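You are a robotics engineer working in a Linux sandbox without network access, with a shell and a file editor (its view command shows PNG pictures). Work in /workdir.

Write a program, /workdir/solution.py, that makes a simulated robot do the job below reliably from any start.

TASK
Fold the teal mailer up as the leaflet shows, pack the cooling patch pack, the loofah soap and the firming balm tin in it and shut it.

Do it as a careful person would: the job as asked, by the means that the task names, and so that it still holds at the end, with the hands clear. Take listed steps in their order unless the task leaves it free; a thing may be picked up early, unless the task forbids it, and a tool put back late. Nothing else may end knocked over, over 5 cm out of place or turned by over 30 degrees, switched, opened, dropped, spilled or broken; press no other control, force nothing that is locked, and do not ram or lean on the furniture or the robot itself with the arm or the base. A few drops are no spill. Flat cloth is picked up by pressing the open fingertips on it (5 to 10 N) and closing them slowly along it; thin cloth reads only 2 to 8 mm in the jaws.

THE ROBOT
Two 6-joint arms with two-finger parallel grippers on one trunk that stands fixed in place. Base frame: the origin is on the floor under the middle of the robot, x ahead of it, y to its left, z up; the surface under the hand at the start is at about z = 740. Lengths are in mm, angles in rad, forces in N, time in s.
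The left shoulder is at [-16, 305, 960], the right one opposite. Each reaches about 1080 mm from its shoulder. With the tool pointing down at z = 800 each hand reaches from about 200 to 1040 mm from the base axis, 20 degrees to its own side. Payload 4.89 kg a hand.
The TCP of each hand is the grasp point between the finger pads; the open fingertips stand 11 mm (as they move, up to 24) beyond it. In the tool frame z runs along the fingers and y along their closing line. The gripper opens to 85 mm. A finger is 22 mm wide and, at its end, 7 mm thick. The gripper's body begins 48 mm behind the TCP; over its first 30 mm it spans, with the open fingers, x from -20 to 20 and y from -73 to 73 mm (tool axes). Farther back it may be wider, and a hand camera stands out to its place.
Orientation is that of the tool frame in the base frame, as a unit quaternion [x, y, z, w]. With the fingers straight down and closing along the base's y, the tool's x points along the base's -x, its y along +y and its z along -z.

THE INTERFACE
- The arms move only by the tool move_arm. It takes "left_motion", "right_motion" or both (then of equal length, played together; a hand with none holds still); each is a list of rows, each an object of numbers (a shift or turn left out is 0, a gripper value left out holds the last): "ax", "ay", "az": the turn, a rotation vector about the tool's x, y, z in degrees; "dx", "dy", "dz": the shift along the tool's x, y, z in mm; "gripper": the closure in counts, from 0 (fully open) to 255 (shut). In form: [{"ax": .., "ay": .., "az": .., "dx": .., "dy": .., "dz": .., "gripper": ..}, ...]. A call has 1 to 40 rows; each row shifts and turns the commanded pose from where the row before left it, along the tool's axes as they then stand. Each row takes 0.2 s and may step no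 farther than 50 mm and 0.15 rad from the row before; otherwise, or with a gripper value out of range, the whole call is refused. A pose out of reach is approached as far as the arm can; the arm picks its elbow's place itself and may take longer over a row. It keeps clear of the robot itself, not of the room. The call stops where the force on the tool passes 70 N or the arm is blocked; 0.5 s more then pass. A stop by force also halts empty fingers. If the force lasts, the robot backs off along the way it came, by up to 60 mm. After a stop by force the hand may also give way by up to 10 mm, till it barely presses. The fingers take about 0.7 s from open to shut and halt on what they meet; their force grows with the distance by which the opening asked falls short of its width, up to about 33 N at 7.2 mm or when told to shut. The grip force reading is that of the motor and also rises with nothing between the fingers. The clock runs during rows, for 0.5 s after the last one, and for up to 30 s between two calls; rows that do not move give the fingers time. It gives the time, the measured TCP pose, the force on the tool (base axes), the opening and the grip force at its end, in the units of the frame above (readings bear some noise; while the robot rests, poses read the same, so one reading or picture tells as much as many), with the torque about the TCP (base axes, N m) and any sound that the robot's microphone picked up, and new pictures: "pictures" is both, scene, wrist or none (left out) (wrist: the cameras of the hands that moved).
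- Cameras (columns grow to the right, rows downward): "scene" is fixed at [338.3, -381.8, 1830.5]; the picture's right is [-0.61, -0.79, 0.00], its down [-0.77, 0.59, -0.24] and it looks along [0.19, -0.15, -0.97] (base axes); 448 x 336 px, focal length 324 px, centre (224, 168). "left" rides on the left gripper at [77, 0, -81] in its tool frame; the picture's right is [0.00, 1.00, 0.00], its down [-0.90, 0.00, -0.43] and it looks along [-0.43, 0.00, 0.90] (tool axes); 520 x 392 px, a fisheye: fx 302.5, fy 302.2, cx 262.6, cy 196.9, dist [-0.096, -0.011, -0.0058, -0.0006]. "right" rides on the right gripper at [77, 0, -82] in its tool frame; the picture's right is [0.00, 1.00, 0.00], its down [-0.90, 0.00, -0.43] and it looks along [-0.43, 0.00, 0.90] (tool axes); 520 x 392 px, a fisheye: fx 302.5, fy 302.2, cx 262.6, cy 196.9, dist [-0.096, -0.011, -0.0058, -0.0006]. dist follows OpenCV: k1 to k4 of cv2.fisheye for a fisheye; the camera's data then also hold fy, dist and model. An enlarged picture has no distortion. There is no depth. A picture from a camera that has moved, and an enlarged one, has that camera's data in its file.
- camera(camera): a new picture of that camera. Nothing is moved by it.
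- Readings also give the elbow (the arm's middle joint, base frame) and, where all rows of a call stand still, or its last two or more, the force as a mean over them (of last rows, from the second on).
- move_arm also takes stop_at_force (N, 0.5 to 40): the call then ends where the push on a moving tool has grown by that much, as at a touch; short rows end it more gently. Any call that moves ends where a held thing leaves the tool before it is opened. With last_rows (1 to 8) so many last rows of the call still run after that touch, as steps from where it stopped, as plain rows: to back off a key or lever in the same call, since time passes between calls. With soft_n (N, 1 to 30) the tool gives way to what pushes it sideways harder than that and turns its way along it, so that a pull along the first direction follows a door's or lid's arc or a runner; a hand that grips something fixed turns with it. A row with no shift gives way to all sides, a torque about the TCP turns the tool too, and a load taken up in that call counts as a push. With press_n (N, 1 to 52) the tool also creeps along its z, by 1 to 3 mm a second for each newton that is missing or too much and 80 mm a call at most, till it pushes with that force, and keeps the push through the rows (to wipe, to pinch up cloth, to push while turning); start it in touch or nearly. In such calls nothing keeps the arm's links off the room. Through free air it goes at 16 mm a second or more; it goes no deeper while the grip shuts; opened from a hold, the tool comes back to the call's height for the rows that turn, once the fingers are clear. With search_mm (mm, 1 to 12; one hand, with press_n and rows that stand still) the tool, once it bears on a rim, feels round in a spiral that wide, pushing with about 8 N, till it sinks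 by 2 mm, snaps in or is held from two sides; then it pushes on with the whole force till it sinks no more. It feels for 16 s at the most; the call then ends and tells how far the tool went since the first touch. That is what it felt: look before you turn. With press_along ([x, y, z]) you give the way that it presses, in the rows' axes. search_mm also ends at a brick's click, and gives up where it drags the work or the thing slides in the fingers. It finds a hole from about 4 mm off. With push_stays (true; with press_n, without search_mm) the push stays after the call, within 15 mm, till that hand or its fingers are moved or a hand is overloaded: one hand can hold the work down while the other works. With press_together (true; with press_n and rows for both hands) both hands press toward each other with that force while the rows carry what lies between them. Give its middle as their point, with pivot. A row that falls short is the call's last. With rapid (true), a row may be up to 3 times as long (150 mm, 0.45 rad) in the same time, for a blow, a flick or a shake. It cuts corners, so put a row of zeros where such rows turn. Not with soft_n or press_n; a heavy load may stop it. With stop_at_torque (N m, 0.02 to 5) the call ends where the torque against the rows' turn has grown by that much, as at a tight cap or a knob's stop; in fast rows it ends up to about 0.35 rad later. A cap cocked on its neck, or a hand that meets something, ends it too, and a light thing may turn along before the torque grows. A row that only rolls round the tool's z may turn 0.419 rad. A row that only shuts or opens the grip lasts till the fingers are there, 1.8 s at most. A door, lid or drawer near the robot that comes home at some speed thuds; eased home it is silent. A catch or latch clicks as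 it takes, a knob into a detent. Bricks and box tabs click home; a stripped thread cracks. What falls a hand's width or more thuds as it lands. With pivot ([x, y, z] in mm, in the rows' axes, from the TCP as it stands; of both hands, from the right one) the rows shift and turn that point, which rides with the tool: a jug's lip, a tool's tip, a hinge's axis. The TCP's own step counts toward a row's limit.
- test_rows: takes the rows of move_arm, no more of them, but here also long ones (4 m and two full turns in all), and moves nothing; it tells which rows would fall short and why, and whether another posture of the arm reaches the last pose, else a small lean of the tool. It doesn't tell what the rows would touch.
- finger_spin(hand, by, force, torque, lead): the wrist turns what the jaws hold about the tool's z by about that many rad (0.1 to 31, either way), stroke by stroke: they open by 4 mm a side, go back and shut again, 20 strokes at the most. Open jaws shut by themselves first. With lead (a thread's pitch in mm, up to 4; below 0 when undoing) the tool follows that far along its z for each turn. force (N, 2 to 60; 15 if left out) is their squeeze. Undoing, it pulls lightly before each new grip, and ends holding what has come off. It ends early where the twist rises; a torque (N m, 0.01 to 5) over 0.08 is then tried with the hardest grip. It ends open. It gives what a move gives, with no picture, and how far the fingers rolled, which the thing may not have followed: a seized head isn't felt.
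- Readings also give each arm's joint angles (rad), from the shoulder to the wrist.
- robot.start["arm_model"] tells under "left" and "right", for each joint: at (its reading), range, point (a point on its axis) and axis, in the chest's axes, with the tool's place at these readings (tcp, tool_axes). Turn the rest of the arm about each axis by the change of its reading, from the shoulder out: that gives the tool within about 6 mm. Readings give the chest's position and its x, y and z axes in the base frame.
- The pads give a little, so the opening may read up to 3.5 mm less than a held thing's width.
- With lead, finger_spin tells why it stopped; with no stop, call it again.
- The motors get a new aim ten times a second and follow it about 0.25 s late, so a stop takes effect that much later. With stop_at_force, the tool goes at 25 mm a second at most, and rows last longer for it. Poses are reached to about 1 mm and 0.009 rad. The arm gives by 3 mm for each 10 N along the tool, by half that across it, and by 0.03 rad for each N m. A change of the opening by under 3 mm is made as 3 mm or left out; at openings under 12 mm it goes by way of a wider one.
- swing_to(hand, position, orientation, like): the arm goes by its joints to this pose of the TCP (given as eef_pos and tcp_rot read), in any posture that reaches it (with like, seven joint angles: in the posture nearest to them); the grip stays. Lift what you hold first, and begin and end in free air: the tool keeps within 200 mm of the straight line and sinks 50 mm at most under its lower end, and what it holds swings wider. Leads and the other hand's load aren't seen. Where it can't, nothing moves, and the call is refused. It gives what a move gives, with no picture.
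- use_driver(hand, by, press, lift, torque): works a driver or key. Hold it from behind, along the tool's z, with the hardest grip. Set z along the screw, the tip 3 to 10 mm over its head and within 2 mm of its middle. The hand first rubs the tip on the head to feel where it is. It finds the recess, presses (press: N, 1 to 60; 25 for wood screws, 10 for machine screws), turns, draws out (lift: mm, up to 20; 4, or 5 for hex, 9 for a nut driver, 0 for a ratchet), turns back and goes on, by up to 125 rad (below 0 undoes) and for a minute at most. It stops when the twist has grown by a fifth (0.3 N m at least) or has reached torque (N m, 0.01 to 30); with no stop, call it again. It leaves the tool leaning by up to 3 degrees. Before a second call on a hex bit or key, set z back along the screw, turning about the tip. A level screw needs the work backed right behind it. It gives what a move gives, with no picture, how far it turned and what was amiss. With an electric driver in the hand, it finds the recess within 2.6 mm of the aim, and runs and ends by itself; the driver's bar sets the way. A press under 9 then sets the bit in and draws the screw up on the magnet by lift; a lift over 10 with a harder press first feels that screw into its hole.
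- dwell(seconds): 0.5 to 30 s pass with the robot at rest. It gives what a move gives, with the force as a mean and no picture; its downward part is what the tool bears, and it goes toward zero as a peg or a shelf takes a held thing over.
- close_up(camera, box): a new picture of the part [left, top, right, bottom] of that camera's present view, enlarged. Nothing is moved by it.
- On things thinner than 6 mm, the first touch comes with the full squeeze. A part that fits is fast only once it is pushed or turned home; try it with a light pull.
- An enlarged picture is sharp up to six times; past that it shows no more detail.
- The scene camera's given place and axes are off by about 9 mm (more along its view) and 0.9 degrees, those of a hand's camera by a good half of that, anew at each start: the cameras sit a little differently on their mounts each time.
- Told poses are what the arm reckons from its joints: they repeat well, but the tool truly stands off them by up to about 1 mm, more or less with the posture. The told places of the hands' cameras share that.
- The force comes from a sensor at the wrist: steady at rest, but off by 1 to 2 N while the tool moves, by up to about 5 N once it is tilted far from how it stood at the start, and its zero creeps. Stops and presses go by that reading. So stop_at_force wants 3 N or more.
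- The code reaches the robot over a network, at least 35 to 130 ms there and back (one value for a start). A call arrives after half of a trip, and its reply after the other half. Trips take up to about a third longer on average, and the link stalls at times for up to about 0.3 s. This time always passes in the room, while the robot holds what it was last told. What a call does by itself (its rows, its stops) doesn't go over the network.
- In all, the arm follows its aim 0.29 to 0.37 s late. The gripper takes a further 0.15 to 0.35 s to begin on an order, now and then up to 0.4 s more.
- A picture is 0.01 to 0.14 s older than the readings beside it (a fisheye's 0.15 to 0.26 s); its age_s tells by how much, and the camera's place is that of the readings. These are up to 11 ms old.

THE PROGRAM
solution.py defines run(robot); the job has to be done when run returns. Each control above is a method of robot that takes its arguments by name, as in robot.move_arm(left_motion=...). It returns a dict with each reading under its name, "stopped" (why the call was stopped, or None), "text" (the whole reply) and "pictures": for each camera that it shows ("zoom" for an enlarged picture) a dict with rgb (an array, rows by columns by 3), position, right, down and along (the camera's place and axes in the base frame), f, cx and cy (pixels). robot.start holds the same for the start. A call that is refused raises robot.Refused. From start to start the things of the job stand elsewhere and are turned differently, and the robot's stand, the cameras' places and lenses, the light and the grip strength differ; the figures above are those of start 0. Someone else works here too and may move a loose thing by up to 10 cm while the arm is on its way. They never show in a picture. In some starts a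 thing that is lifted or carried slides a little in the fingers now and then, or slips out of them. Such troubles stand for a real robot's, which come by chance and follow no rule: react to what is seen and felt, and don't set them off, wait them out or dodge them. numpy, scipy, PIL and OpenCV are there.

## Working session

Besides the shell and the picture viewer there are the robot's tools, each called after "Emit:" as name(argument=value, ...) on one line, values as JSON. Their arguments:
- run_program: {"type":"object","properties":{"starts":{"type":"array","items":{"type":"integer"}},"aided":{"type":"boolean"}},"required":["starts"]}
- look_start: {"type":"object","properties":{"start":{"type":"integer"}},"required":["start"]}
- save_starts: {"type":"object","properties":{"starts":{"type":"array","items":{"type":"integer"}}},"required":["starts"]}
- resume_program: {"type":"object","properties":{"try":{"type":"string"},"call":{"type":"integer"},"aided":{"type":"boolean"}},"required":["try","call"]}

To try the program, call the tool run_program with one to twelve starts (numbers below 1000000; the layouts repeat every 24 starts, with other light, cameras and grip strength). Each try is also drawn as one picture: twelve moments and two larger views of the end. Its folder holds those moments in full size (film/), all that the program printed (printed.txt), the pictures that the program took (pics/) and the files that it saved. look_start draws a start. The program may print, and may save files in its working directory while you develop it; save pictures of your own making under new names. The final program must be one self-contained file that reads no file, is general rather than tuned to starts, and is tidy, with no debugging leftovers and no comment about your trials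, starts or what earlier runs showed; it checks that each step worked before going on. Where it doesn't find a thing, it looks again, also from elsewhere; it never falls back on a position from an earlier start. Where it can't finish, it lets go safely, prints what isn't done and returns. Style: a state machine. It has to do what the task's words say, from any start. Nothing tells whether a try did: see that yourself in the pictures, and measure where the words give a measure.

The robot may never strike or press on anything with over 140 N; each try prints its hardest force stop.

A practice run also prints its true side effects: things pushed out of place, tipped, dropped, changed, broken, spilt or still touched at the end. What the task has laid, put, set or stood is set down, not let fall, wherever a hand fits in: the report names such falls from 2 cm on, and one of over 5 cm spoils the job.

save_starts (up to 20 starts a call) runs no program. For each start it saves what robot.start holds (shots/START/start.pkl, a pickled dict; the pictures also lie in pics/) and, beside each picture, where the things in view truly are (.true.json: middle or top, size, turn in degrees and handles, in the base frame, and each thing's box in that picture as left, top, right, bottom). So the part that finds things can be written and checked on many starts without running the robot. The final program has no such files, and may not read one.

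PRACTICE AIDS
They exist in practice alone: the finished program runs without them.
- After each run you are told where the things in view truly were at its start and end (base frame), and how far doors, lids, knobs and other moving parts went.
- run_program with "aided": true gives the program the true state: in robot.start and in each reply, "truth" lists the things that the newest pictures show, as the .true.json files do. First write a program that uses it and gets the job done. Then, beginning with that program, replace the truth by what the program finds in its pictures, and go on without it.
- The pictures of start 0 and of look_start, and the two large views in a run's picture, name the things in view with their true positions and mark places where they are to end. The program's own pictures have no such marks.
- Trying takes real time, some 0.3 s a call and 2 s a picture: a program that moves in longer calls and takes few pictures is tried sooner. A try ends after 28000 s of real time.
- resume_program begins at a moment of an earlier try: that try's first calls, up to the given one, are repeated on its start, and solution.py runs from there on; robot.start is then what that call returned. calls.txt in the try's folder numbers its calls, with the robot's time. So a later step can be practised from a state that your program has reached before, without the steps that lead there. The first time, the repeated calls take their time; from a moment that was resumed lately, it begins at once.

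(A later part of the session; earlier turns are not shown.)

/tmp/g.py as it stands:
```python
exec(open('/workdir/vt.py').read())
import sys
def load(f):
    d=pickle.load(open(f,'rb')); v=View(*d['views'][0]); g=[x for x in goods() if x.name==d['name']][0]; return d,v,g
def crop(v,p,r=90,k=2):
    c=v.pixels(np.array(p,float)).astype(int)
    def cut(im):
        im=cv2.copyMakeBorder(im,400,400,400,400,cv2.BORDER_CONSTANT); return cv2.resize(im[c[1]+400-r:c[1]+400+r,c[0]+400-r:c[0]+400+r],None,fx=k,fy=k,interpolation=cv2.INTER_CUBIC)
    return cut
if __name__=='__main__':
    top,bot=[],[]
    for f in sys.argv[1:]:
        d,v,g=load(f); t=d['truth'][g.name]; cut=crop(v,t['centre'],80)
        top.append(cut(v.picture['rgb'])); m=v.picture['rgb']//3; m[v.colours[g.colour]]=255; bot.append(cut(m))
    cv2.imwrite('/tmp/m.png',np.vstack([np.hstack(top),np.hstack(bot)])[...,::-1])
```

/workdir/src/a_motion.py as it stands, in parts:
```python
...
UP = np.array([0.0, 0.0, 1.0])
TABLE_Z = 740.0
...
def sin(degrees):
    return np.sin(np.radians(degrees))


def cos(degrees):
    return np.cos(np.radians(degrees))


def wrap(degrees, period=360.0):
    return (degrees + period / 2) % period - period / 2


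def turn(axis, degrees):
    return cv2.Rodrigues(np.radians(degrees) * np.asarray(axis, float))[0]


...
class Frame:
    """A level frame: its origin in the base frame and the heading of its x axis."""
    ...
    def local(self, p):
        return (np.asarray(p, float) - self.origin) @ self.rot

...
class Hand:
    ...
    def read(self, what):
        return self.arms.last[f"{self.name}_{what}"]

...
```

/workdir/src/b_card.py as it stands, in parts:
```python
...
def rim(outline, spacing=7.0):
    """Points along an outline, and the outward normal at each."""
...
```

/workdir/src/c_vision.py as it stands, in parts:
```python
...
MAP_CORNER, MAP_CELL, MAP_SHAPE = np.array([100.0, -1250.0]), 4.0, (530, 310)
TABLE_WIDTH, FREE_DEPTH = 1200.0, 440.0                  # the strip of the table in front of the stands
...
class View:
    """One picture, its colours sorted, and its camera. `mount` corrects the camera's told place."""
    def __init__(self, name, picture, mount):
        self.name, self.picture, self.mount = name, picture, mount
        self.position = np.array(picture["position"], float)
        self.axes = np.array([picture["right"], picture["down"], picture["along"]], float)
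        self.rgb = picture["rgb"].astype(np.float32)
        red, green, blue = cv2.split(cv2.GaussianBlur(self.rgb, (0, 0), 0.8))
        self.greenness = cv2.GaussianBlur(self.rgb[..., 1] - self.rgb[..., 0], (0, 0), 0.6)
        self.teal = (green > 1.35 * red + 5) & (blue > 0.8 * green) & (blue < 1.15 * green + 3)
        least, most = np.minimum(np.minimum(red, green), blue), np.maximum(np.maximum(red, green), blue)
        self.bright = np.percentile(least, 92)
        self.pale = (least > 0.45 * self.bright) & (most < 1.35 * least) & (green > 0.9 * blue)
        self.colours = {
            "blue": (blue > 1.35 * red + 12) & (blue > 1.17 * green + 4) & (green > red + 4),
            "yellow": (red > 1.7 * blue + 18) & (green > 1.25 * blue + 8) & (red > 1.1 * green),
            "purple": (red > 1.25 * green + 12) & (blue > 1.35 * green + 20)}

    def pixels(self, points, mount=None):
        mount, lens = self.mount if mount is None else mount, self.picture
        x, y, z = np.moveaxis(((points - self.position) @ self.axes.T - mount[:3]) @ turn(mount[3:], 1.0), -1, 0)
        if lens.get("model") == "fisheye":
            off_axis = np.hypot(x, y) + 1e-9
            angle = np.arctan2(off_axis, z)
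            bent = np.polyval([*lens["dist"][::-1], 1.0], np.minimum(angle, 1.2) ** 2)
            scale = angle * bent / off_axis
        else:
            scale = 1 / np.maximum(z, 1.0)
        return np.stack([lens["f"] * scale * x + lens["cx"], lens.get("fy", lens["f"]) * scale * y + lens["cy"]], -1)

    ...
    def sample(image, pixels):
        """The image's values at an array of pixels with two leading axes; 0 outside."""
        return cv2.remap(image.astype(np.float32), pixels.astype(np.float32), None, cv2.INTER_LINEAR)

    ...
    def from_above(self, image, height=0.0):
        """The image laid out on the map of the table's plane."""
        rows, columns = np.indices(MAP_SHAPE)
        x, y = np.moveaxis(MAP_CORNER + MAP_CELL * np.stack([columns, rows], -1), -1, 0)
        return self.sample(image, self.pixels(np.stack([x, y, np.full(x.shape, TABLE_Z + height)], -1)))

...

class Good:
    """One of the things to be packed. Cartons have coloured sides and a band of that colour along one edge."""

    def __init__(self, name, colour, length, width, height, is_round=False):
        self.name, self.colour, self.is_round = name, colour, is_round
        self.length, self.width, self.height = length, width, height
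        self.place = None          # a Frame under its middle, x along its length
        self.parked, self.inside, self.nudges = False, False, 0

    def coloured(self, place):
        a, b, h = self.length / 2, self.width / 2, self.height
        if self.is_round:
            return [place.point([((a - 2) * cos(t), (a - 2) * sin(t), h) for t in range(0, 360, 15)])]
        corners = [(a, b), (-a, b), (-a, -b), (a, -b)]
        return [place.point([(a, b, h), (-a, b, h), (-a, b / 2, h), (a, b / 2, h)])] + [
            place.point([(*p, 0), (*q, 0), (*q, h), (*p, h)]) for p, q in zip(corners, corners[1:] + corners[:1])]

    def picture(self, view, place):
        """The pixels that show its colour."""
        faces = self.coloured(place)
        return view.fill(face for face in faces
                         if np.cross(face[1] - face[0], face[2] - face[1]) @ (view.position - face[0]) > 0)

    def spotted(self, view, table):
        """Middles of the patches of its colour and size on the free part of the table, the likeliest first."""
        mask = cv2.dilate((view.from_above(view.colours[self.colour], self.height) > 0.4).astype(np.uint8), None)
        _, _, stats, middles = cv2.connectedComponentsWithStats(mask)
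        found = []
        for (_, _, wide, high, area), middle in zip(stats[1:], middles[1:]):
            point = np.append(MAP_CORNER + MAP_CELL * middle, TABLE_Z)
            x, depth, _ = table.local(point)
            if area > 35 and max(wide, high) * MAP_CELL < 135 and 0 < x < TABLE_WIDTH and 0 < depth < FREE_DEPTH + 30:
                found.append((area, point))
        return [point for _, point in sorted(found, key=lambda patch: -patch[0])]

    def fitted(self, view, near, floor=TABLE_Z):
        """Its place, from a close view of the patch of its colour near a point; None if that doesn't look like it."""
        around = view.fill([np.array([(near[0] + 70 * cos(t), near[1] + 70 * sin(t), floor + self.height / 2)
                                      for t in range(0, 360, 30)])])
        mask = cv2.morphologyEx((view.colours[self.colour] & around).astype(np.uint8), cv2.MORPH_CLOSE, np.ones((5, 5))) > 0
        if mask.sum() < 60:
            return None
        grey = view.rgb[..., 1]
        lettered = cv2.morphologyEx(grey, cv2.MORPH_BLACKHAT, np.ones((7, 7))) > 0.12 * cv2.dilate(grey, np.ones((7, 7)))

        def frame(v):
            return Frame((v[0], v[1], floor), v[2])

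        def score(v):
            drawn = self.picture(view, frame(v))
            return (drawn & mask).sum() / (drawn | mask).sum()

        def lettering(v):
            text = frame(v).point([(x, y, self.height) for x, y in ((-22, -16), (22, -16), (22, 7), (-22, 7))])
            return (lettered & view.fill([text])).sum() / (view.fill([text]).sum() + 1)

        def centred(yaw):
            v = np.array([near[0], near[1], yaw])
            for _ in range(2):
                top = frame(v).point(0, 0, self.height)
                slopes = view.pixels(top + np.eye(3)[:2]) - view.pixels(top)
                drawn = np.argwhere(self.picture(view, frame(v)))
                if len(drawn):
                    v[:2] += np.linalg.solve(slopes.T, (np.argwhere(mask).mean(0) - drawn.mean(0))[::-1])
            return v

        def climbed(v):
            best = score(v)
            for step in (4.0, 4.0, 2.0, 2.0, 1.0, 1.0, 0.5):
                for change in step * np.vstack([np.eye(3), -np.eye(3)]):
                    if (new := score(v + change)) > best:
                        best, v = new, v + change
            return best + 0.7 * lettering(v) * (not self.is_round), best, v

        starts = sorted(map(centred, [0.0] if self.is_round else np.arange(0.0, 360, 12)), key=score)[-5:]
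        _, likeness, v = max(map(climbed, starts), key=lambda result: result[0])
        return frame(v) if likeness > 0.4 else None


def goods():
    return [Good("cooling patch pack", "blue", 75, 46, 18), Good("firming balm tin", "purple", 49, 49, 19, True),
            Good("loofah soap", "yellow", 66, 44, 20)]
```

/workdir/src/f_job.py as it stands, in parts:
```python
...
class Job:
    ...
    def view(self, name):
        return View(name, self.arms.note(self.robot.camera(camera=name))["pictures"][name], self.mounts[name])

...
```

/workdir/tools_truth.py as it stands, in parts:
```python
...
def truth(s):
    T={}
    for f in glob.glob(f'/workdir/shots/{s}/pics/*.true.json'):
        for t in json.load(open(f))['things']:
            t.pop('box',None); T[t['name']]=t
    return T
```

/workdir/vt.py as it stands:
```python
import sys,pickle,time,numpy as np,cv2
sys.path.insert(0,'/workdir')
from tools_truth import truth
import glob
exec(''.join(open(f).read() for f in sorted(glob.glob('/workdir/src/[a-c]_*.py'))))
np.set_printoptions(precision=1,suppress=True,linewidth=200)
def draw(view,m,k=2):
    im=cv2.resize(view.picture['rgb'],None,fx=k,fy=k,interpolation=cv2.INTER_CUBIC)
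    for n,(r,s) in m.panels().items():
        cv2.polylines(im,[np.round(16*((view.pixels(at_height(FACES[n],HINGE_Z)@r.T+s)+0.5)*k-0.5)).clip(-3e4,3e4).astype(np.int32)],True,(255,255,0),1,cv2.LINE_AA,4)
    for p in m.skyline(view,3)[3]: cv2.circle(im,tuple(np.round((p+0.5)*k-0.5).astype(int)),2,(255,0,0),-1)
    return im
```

View /tmp/m.png

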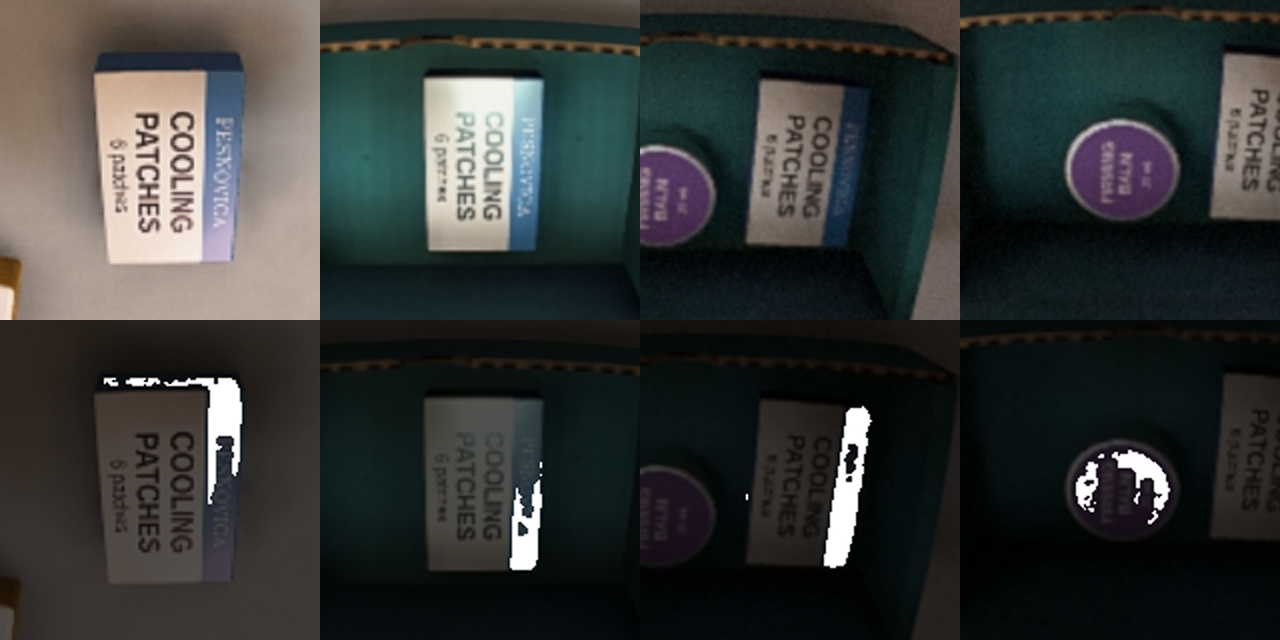

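```bash
cd /workdir && python3 - <<'E'
p='/workdir/src/c_vision.py'; s=open(p).read()
a=s.index("class Good:"); b=s.index("def goods():")
s=s[:a]+'''class Good:
    """One of the things to be packed. A carton's top has a band of its colour along one edge; the tin's is all colour."""

    def __init__(self, name, colour, length, width, height, is_round=False):
        self.name, self.colour, self.is_round = name, colour, is_round
        self.length, self.width, self.height = length, width, height
        self.place = None          # a Frame under its middle, x along its length
        self.parked, self.inside, self.nudges = False, False, 0
        a, b = length / 2, width / 2
        if is_round:
            ring = np.array([(cos(t), sin(t)) for t in range(0, 360, 8)])
            self.edges, self.normals, self.tinted = (a - 2) * ring, ring, (a - 5) * ring
        else:
            along = np.arange(4 - a, a - 3, 4.0)
            self.edges, self.normals = (np.vstack(both) for both in zip(
                rim(np.array([(a, b), (-a, b), (-a, -b), (a, -b)]), 4.0),
                ([(x, b / 2) for x in along], [(0, 1)] * len(along))))
            self.tinted = np.array([(x, y * b) for x in along for y in (0.6, 0.9)])

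    def spotted(self, view, table):
        """Middles of the patches of its colour and size on the free part of the table, the likeliest first."""
        mask = cv2.dilate((view.from_above(view.colours[self.colour], self.height) > 0.4).astype(np.uint8), None)
        _, _, stats, middles = cv2.connectedComponentsWithStats(mask)
        found = []
        for (_, _, wide, high, area), middle in zip(stats[1:], middles[1:]):
            point = np.append(MAP_CORNER + MAP_CELL * middle, TABLE_Z)
            x, depth, _ = table.local(point)
            if area > 35 and max(wide, high) * MAP_CELL < 135 and 0 < x < TABLE_WIDTH and 0 < depth < FREE_DEPTH + 30:
                found.append((area, point))
        return [point for _, point in sorted(found, key=lambda patch: -patch[0])]

    def fitted(self, view, near, floor=TABLE_Z, reach=50):
        """Its place within `reach` of a point, by the edges and the colour of its top; None if nothing looks like it."""
        half = reach + 48
        y, x = np.indices((2 * half + 1,) * 2) - half
        pixels = view.pixels(np.stack([near[0] + x, near[1] + y, np.full(x.shape, floor + self.height)], -1))
        top = cv2.GaussianBlur(np.log(view.sample(view.rgb, pixels) + 20), (0, 0), 1.0)
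        down, right = np.gradient(top, axis=(0, 1))
        slopes = [np.linalg.norm(right * cos(t) + down * sin(t), axis=2) for t in range(0, 180, 15)]
        slopes = [(slope - slopes[k - 6]).clip(0) for k, slope in enumerate(slopes)]
        edginess = [slope / (slope + 0.05) for slope in slopes]
        tint = view.sample(view.colours[self.colour], pixels)

        def likeness(yaw, shifted_by):
            """For all places at once; `shifted_by` gives a map's values at an offset from these places."""
            rot = turn(UP, yaw)[:2, :2]
            ways = np.round(np.angle(self.normals @ rot.T @ (1, 1j), deg=True) / 15).astype(int) % 12
            edges = np.mean([shifted_by(edginess[way], point) for way, point in zip(ways, self.edges @ rot.T)], 0)
            tinted = np.mean([shifted_by(tint, point) for point in self.tinted @ rot.T], 0)
            return edges * np.minimum(0.4 + 3 * tinted, 1.0)

        def best(yaws, shifted_by):
            maps = np.array([likeness(yaw, shifted_by) for yaw in yaws])
            k, row, column = np.unravel_index(maps.argmax(), maps.shape)
            return maps.max(), yaws[k], np.array([column, row]) - maps.shape[1] // 2

        def coarse(image, point):
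            column, row = np.round(point + 48).astype(int)
            return image[row:row + 2 * reach + 1, column:column + 2 * reach + 1]

        def fine(image, point):
            return cv2.getRectSubPix(image.astype(np.float32), (5, 5), tuple(half + middle + point))

        _, yaw, middle = best([0.0] if self.is_round else np.arange(0.0, 360, 4), coarse)
        score, yaw, step = best([0.0] if self.is_round else yaw + np.arange(-3.0, 3.1), fine)
        self.score = score
        return Frame((*(near[:2] + middle + step), floor), yaw) if score > 0.3 else None


'''+s[b:]
open(p,'w').write(s)
E
cat > /tmp/t5.py <<'E'
exec(open('/tmp/g.py').read().split("if __name__")[0])
import glob
fs=sorted(f for pat in sys.argv[1:] for f in glob.glob(pat)); errs=[]; t0=time.time(); last=None
for f in fs:
    d,v,g=load(f); t=d['truth'][g.name]; fl=743 if t['centre'][2]>751 else 740
    key=(f.split('/')[1],g.name,tuple(t['centre'][:2]),tuple(v.position.round(-1)))
    if key==last: continue
    last=key
    p=g.fitted(v,np.array(d['near']),fl)
    e=p.origin[:2]-t['centre'][:2] if p else np.array([99,99]); ey=0 if g.is_round or not p else wrap(p.yaw-t['yaw'])
    errs.append((*e,ey,g.score,fl))
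    if not p or np.abs(e).max()>3.5 or abs(ey)>4 or g.score<0.4: print(f[5:],e,round(ey),round(g.score,2),t['centre'][2])
errs=np.array(errs); print(len(errs),'per fit %.2fs'%((time.time()-t0)/len(errs)))
for fl in (740,743):
    e=errs[errs[:,4]==fl]; print(fl,len(e),np.percentile(np.hypot(e[:,0],e[:,1]),[50,90]),np.percentile(np.abs(e[:,2]),[50,90]),np.round(np.percentile(e[:,3],[0,10,50])*100))
E
python3 /tmp/t5.py 'runs/048_start*/good*.pkl' 'runs/047_start*/good*.pkl' | tail -40
```

```text
047_start9/goodblue_015.pkl [-5.6  0.7] 1 0.73 749.0
047_start9/goodyellow_028.pkl [-4.9 -0.9] -2 0.7 750.0
047_start9/goodyellow_030.pkl [0.9 5.2] 0 0.71 750.0
048_start15/goodpurple_308.pkl [1.5 3.6] 0 0.82 753.0
048_start15/goodyellow_280.pkl [-20. 819.] 130 0.4 750.0
048_start3/goodblue_015.pkl [-1.   3.7] 0 0.81 749.0
048_start3/goodblue_028.pkl [ 1.3 11.2] -1 0.62 749.0
048_start9/goodblue_015.pkl [-4.5  0.2] 0 0.72 749.0
048_start9/goodblue_017.pkl [-3.1 -4. ] 0 0.73 749.0
048_start9/goodblue_242.pkl [ 99.6 -46. ] 105 0.43 752.0
048_start9/goodyellow_028.pkl [-15.1   0.3] -179 0.69 750.0
048_start9/goodyellow_030.pkl [0.4 5.2] 0 0.71 750.0
127 per fit 0.09s
740 83 [1.9 4.7] [0. 1.] [40. 71. 76.]
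743 44 [1.6 3.8] [0. 1.] [43. 82. 86.]
```

```bash
cd /workdir && python3 /tmp/g.py runs/048_start9/goodyellow_028.pkl runs/048_start3/goodblue_028.pkl runs/048_start9/goodyellow_030.pkl; python3 - <<'E'
exec(open('/tmp/g.py').read().split("if __name__")[0])
a=cv2.imread('/tmp/m.png')[:320]
b=np.hstack([load(f)[1].picture['rgb'][...,::-1] for f in ('runs/048_start15/goodyellow_280.pkl','runs/048_start9/goodblue_242.pkl')])
cv2.imwrite('/tmp/m.png',np.vstack([cv2.copyMakeBorder(a,0,0,0,80,0),b]))
E
```

```text
(no output)
```

View /tmp/m.png

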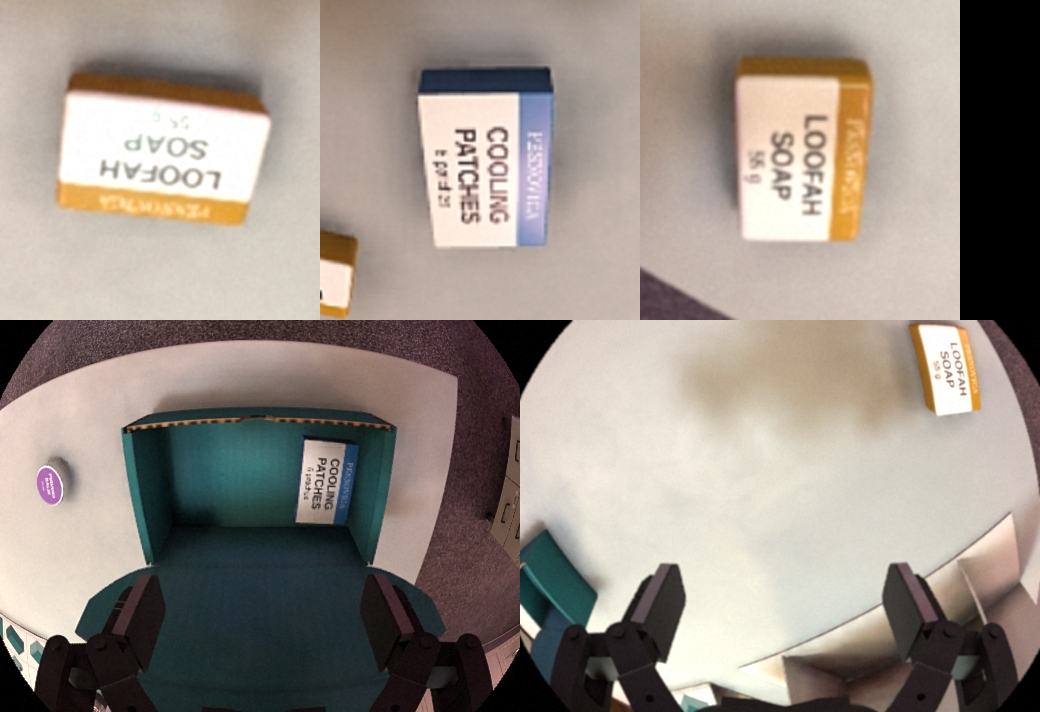

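```bash
cd /workdir && python3 - <<'E'
p='/workdir/src/c_vision.py'; s=open(p).read()
a=s.index("        a, b = length / 2, width / 2\n        if is_round"); b=s.index("    def spotted(")
s=s[:a]+'''        a, b = length / 2, width / 2
        if is_round:               # points of the top's edges, the way it gets brighter there, and coloured points
            ring = np.array([(cos(t), sin(t)) for t in range(0, 360, 8)])
            self.edges, self.brighter, self.tinted = (a - 2) * ring, ring, (a - 5) * ring
        else:
            along = np.arange(4 - a, a - 3, 6.0)
            white, outward = rim(np.array([(a, b / 2), (-a, b / 2), (-a, -b), (a, -b)]), 4.0)
            self.edges = np.vstack([white, [(x, b) for x in along] * 2])
            self.brighter = np.vstack([-outward, [(0, y) for y in (1, -1) for _ in along]])
            self.tinted = np.array([(x, y * b) for x in along for y in (0.6, 0.9)])

'''+s[b:]
a=s.index("        top = cv2.GaussianBlur(np.log(view"); b=s.index("        tint = view.sample(")
s=s[:a]+'''        down, right = np.gradient(cv2.GaussianBlur(np.log(view.sample(view.rgb, pixels) + 20).mean(2), (0, 0), 1.0))
        slopes = [(right * cos(t) + down * sin(t) - np.abs(down * cos(t) - right * sin(t))).clip(0) for t in range(0, 360, 15)]
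        edginess = [slope / (slope + 0.025) for slope in slopes]
'''+s[b:]
s=s.replace("np.angle(self.normals @ rot.T @ (1, 1j), deg=True) / 15).astype(int) % 12","np.angle(self.brighter @ rot.T @ (1, 1j), deg=True) / 15).astype(int) % 24")
open(p,'w').write(s)
E
python3 /tmp/t5.py 'runs/048_start*/good*.pkl' 'runs/047_start*/good*.pkl' | tail -40
cat > /tmp/t6.py <<'E'
exec(open('/tmp/g.py').read().split("if __name__")[0])
# false positives: look for each good inside the box in all over-box views
import glob
res={True:[],False:[]}
for f in sorted(glob.glob(sys.argv[1])):
    d=pickle.load(open(f,'rb'))
    if len(d['views'])!=1: continue
    v=View(*d['views'][0]); m=d['truth']['teal mailer']
    for g in goods():
        t=d['truth'].get(g.name); inside=bool(t and np.linalg.norm(np.array(t['centre'][:2])-m['centre'][:2])<90)
        p=g.fitted(v,np.array(m['centre']),743,65); res[inside].append(g.score)
        if inside and (not p or np.abs(p.origin[:2]-t['centre'][:2]).max()>4): print(f,g.name,p and p.origin[:2]-t['centre'][:2],g.score)
for k,v in res.items(): print(k,len(v),np.round(100*np.percentile(v,[0,10,50,90,100])))
E
python3 /tmp/t6.py 'runs/048_start*/rec_[23]*.pkl'
```

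```text
047_start9/goodblue_015.pkl [-5.6  0.7] 1 0.63 749.0
047_start9/goodyellow_028.pkl [-14.9   1.1] -180 0.62 750.0
047_start9/goodyellow_030.pkl [0.9 5.2] 1 0.61 750.0
048_start0/goodpurple_265.pkl [1.2 1.5] 0 0.37 753.0
048_start15/goodpurple_296.pkl [3. 2.] 0 0.36 753.0
048_start15/goodpurple_302.pkl [3.4 2.5] 0 0.37 753.0
048_start15/goodpurple_308.pkl [2.5 2.6] 0 0.36 753.0
048_start15/goodpurple_364.pkl [2.4 3.5] 0 0.37 752.0
048_start15/goodpurple_381.pkl [2.5 2.6] 0 0.36 752.0
048_start15/goodpurple_500.pkl [2.7 1.7] 0 0.36 752.0
048_start15/goodpurple_517.pkl [2.5 2.7] 0 0.37 752.0
048_start15/goodyellow_280.pkl [99 99] 0 0.26 750.0
048_start3/goodblue_015.pkl [-1.   3.7] 0 0.7 749.0
048_start3/goodblue_028.pkl [1.3 9.2] 0 0.42 749.0
048_start9/goodblue_015.pkl [-4.5  0.2] 0 0.63 749.0
048_start9/goodblue_017.pkl [-3.1 -4. ] 0 0.58 749.0
048_start9/goodblue_242.pkl [125.6 -76. ] 110 0.33 752.0
048_start9/goodyellow_028.pkl [-15.1   0.3] -180 0.62 750.0
048_start9/goodyellow_030.pkl [0.4 5.2] 1 0.61 750.0
127 per fit 0.09s
740 83 [1.4 4.5] [0. 1.] [26. 56. 64.]
743 44 [1.7 3.7] [0. 1.] [33. 36. 73.]
True 57 [36. 36. 73. 76. 76.]
False 66 [11. 11. 26. 27. 29.]
```

```bash
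cd /workdir && python3 - <<'E'
exec(open('/tmp/g.py').read().split("if __name__")[0])
ring = np.array([(cos(t), sin(t)) for t in range(0, 360, 8)])
for f in ('runs/048_start0/goodpurple_265.pkl','runs/048_start15/goodpurple_296.pkl','runs/048_start9/goodpurple_257.pkl','runs/048_start0/goodpurple_250.pkl','runs/048_start15/goodpurple_257.pkl'):
    d,v,g=load(f); t=d['truth'][g.name]; fl=743 if t['centre'][2]>751 else 740; out=[]
    for r in (20,20.5,21,21.5,22,22.5,23,23.5):
        g.edges=r*ring; p=g.fitted(v,np.array(d['near']),fl); out.append(round(g.score,2))
    print(out,t.get('size'),v.position[2].round(), g.fitted(v,np.array(d['near']),fl) and g.fitted(v,np.array(d['near']),fl).origin[:2]-t['centre'][:2])
d,v,g=load('runs/048_start3/goodblue_028.pkl'); print(d['near'],d['truth'][g.name]['centre'])
E
```

```text
[np.float32(0.5), np.float32(0.59), np.float32(0.61), np.float32(0.52), np.float32(0.42), np.float32(0.37), np.float32(0.34), np.float32(0.31)] [49.0, 49.0, 19.0] 990.0 [2.2 1.5]
[np.float32(0.44), np.float32(0.5), np.float32(0.52), np.float32(0.48), np.float32(0.41), np.float32(0.36), np.float32(0.33), np.float32(0.32)] [49.0, 49.0, 19.0] 990.0 [5. 3.]
[np.float32(0.4), np.float32(0.51), np.float32(0.61), np.float32(0.66), np.float32(0.68), np.float32(0.68), np.float32(0.65), np.float32(0.58)] [49.0, 49.0, 19.0] 869.0 [ 2.8 -0.5]
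[np.float32(0.51), np.float32(0.65), np.float32(0.72), np.float32(0.74), np.float32(0.7), np.float32(0.62), np.float32(0.51), np.float32(0.45)] [49.0, 49.0, 19.0] 928.0 [ 2.1 -1.2]
[np.float32(0.5), np.float32(0.64), np.float32(0.73), np.float32(0.75), np.float32(0.69), np.float32(0.55), np.float32(0.41), np.float32(0.37)] [49.0, 49.0, 19.0] 928.0 [ 0.6 -2. ]
[610.3 229.2 740. ] [610.0, 188.0, 749.0]
```

```bash
cd /workdir && python3 - <<'E'
p='/workdir/src/c_vision.py'; s=open(p).read()
s=s.replace("(a - 2) * ring, ring, (a - 5) * ring","(a - 3.3) * ring, ring, (a - 6.5) * ring")
a=s.index("        self.colours = {"); b=s.index("    def pixels(")
s=s[:a]+'''        cast = [np.median(channel[self.pale] / green[self.pale].clip(1)) if self.pale.any() else 1.0 for channel in (red, blue)]
        red, blue = red / cast[0], blue / cast[1]
        self.colours = {
            "blue": (blue > 1.3 * red + 8) & (blue > 1.22 * green + 4) & (green > 0.95 * red),
            "yellow": (red > 1.5 * blue + 14) & (green > 1.2 * blue + 6) & (red > 1.05 * green),
            "purple": (red > 1.15 * green + 7) & (blue > 1.35 * green + 14)}

'''+s[b:]
s=s.replace("if score > 0.3 else None","if score > 0.38 else None")
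open(p,'w').write(s)
E
python3 /tmp/t5.py 'runs/048_start*/good*.pkl' 'runs/047_start*/good*.pkl' | tail -40; python3 /tmp/t6.py 'runs/048_start*/rec_[23]*.pkl'
cat > /tmp/t7.py <<'E'
exec(open('/tmp/g.py').read().split("if __name__")[0])
tables=pickle.load(open('tables.pkl','rb')); n=miss=false=0; sc=[]
for s in range(24):
    st=pickle.load(open(f'shots/{s}/start.pkl','rb')); tb=Frame(*tables[s]); T=truth(s)
    for cam in ('left','right'):
        v=View(cam,st['pictures'][cam],np.zeros(6))
        for g in goods():
            t=T.get(g.name) if isinstance(T,dict) else None
            if t is None: continue
            c=np.array(t['centre']); px=v.pixels(c); vis=np.hypot(*(px-(262,197)))<230 and 10<px[1]<280 and (c-v.position)@v.axes[2]>0
            sp=g.spotted(v,tb)
            if vis: n+=1
            if vis and not (sp and np.linalg.norm(sp[0][:2]-c[:2])<60): miss+=1; print('miss',s,cam,g.name,px,np.linalg.norm(c-v.position).round(),sp[:1])
            elif sp and np.linalg.norm(sp[0][:2]-c[:2])>60: false+=1; print('false',s,cam,g.name,sp[0],tb.local(sp[0]),g.fitted(v,sp[0]),round(float(g.score),2))
            elif vis: g.fitted(v,sp[0]); sc.append(g.score)
print(n,miss,false,np.round(100*np.percentile(sc,[0,10,50])))
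E
python3 /tmp/t7.py
```

```text
047_start9/goodblue_015.pkl [-5.6  0.7] 1 0.63 749.0
047_start9/goodyellow_028.pkl [-14.9   1.1] -180 0.62 750.0
047_start9/goodyellow_030.pkl [0.9 5.2] 1 0.61 750.0
048_start15/goodyellow_280.pkl [99 99] 0 0.25 750.0
048_start3/goodblue_015.pkl [-1.   3.7] 0 0.7 749.0
048_start9/goodblue_015.pkl [-4.5  0.2] 0 0.63 749.0
048_start9/goodblue_017.pkl [-3.1 -4. ] 0 0.58 749.0
048_start9/goodblue_242.pkl [99 99] 0 0.34 752.0
048_start9/goodyellow_028.pkl [-15.1   0.3] -180 0.62 750.0
048_start9/goodyellow_030.pkl [0.4 5.2] 1 0.61 750.0
127 per fit 0.13s
740 83 [1.3 4. ] [0. 1.] [25. 62. 67.]
743 44 [1.4 2.7] [0. 1.] [34. 52. 73.]
True 57 [50. 52. 73. 76. 76.]
False 66 [11. 12. 26. 28. 31.]
miss 2 left loofah soap [181.3 161.3] 409.0 []
miss 3 left cooling patch pack [283.9 123.1] 338.0 []
miss 13 right loofah soap [389.7 262.3] 552.0 []
miss 20 left loofah soap [188.7 130.8] 406.0 [array([1316.6,  -81.3,  740. ])]
miss 22 left cooling patch pack [246.8 160.2] 410.0 []
67 5 0 [39. 52. 60.]
```

```bash
cd /workdir && python3 - <<'E'
exec(open('/tmp/g.py').read().split("if __name__")[0])
top,bot=[],[]
for s,cam,k in ((2,'left',2),(3,'left',0),(13,'right',2),(20,'left',2),(22,'left',0)):
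    st=pickle.load(open(f'shots/{s}/start.pkl','rb')); T=truth(s); g=goods()[k]; v=View(cam,st['pictures'][cam],np.zeros(6))
    cut=crop(v,T[g.name]['centre'],60); top.append(cut(v.picture['rgb'])); m=v.picture['rgb']//3; m[v.colours[g.colour]]=255; bot.append(cut(m))
cv2.imwrite('/tmp/m.png',np.vstack([np.hstack(top),np.hstack(bot)])[...,::-1])
E
```

```text
(no output)
```

View /tmp/m.png

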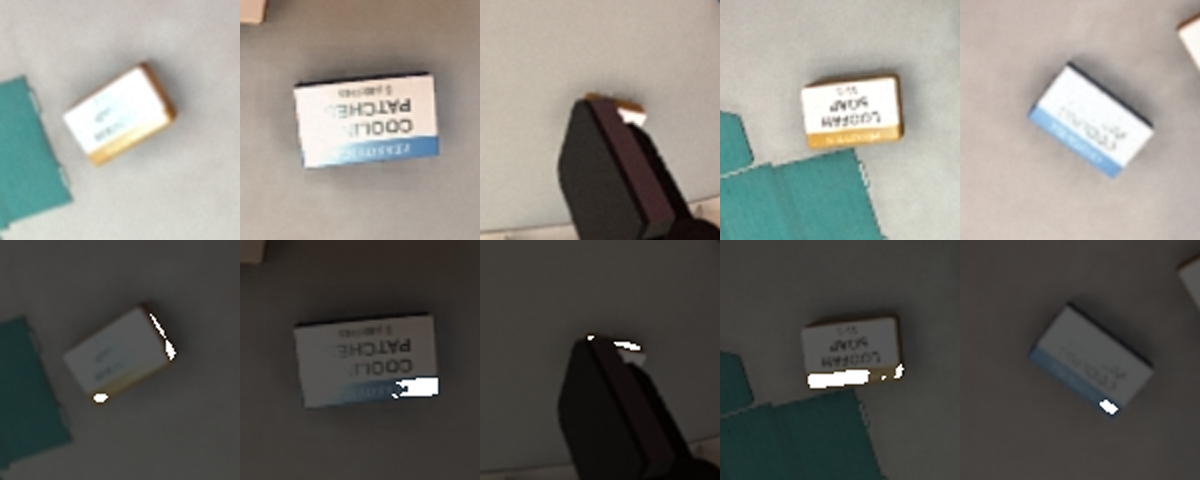

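```bash
cd /workdir && python3 - <<'E'
p='/workdir/src/c_vision.py'; s=open(p).read()
a=s.index("        self.colours = {"); b=s.index("    def pixels(")
s=s[:a]+'''
        def over(channel, other, share, least, in_glare):
            return channel - other > np.minimum(share * other + least, in_glare)

        self.colours = {"blue": over(blue, red, 0.3, 8, 42) & over(blue, green, 0.22, 4, 24) & (green > 0.95 * red),
                        "yellow": over(red, blue, 0.5, 14, 55) & over(green, blue, 0.2, 6, 28) & (red > 1.03 * green),
                        "purple": over(red, green, 0.15, 7, 24) & over(blue, green, 0.35, 14, 45)}

'''+s[b:]
open(p,'w').write(s)
E
python3 /tmp/t5.py 'runs/048_start*/good*.pkl' | tail -12; python3 /tmp/t6.py 'runs/048_start*/rec_[23]*.pkl'; python3 /tmp/t7.py; grep -A8 "PACK" runs/048_start0/printed.txt | grep -v see | sed -n 1,22p | cut -c1-120
```

```text
048_start15/goodyellow_280.pkl [99 99] 0 0.25 750.0
048_start3/goodblue_015.pkl [-1.   3.7] 0 0.7 749.0
048_start9/goodblue_015.pkl [-4.5  0.2] 0 0.63 749.0
048_start9/goodblue_017.pkl [-3.1 -4. ] 0 0.58 749.0
048_start9/goodblue_242.pkl [99 99] 0 0.34 752.0
048_start9/goodyellow_028.pkl [-15.1   0.3] -180 0.62 750.0
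048_start9/goodyellow_030.pkl [0.4 5.2] 1 0.61 750.0
119 per fit 0.13s
740 75 [1.3 2.7] [0. 1.] [25. 62. 67.]
743 44 [1.4 2.7] [0. 1.] [34. 52. 73.]
True 57 [50. 52. 73. 76. 76.]
False 66 [11. 12. 26. 28. 31.]
miss 13 right loofah soap [389.7 262.3] 552.0 []
miss 20 left loofah soap [188.7 130.8] 406.0 [array([1316.6,  -81.3,  740. ])]
67 2 0 [38. 51. 60.]
#221 t=519 PACK
  #227 blue [ 692.2 -714.8] -24 err [-0.8 -0.8] 0 z 749.0
#238 t=555 PACK
  #240 blue [-17.    4.8] 92 err [2.2 0.7] 1 z 752.0
#245 t=565 PACK
  #247 blue [-86.5  11.7] -88 err [ 6.8 37.9] -175 z 752.0
  #250 purple [ 507.5 -911.3] -4 err [ 1.5 -2.3] 0 z 749.0
  #252 purple [ 508.3 -913.5] 4 err [ 2.3 -4.5] 0 z 749.0
#263 t=599 PACK
  #265 blue [-87.4   8.8] -88 err [ 1.7 37.5] -176 z 752.0
  #265 purple None None
#269 t=606 PACK
  #271 blue [-87.4   8.5] -87 err [ 3.4 37.7] -175 z 752.0
  #271 purple None None
#275 t=613 PACK
  #277 blue [-87.    5.5] -87 err [ 0.2 37. ] -175 z 752.0
  #277 purple None None
#281 t=620 PACK
  #283 blue [-87.8  10.2] -87 err [ 4.3 37.9] -175 z 752.0
  #283 purple None None
  #286 yellow [ 661.9 -862.2] -36 err [-0.1 -0.2] 0 z 750.0
Setback while trying to pack the goods: the loofah soap met something in the box
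```

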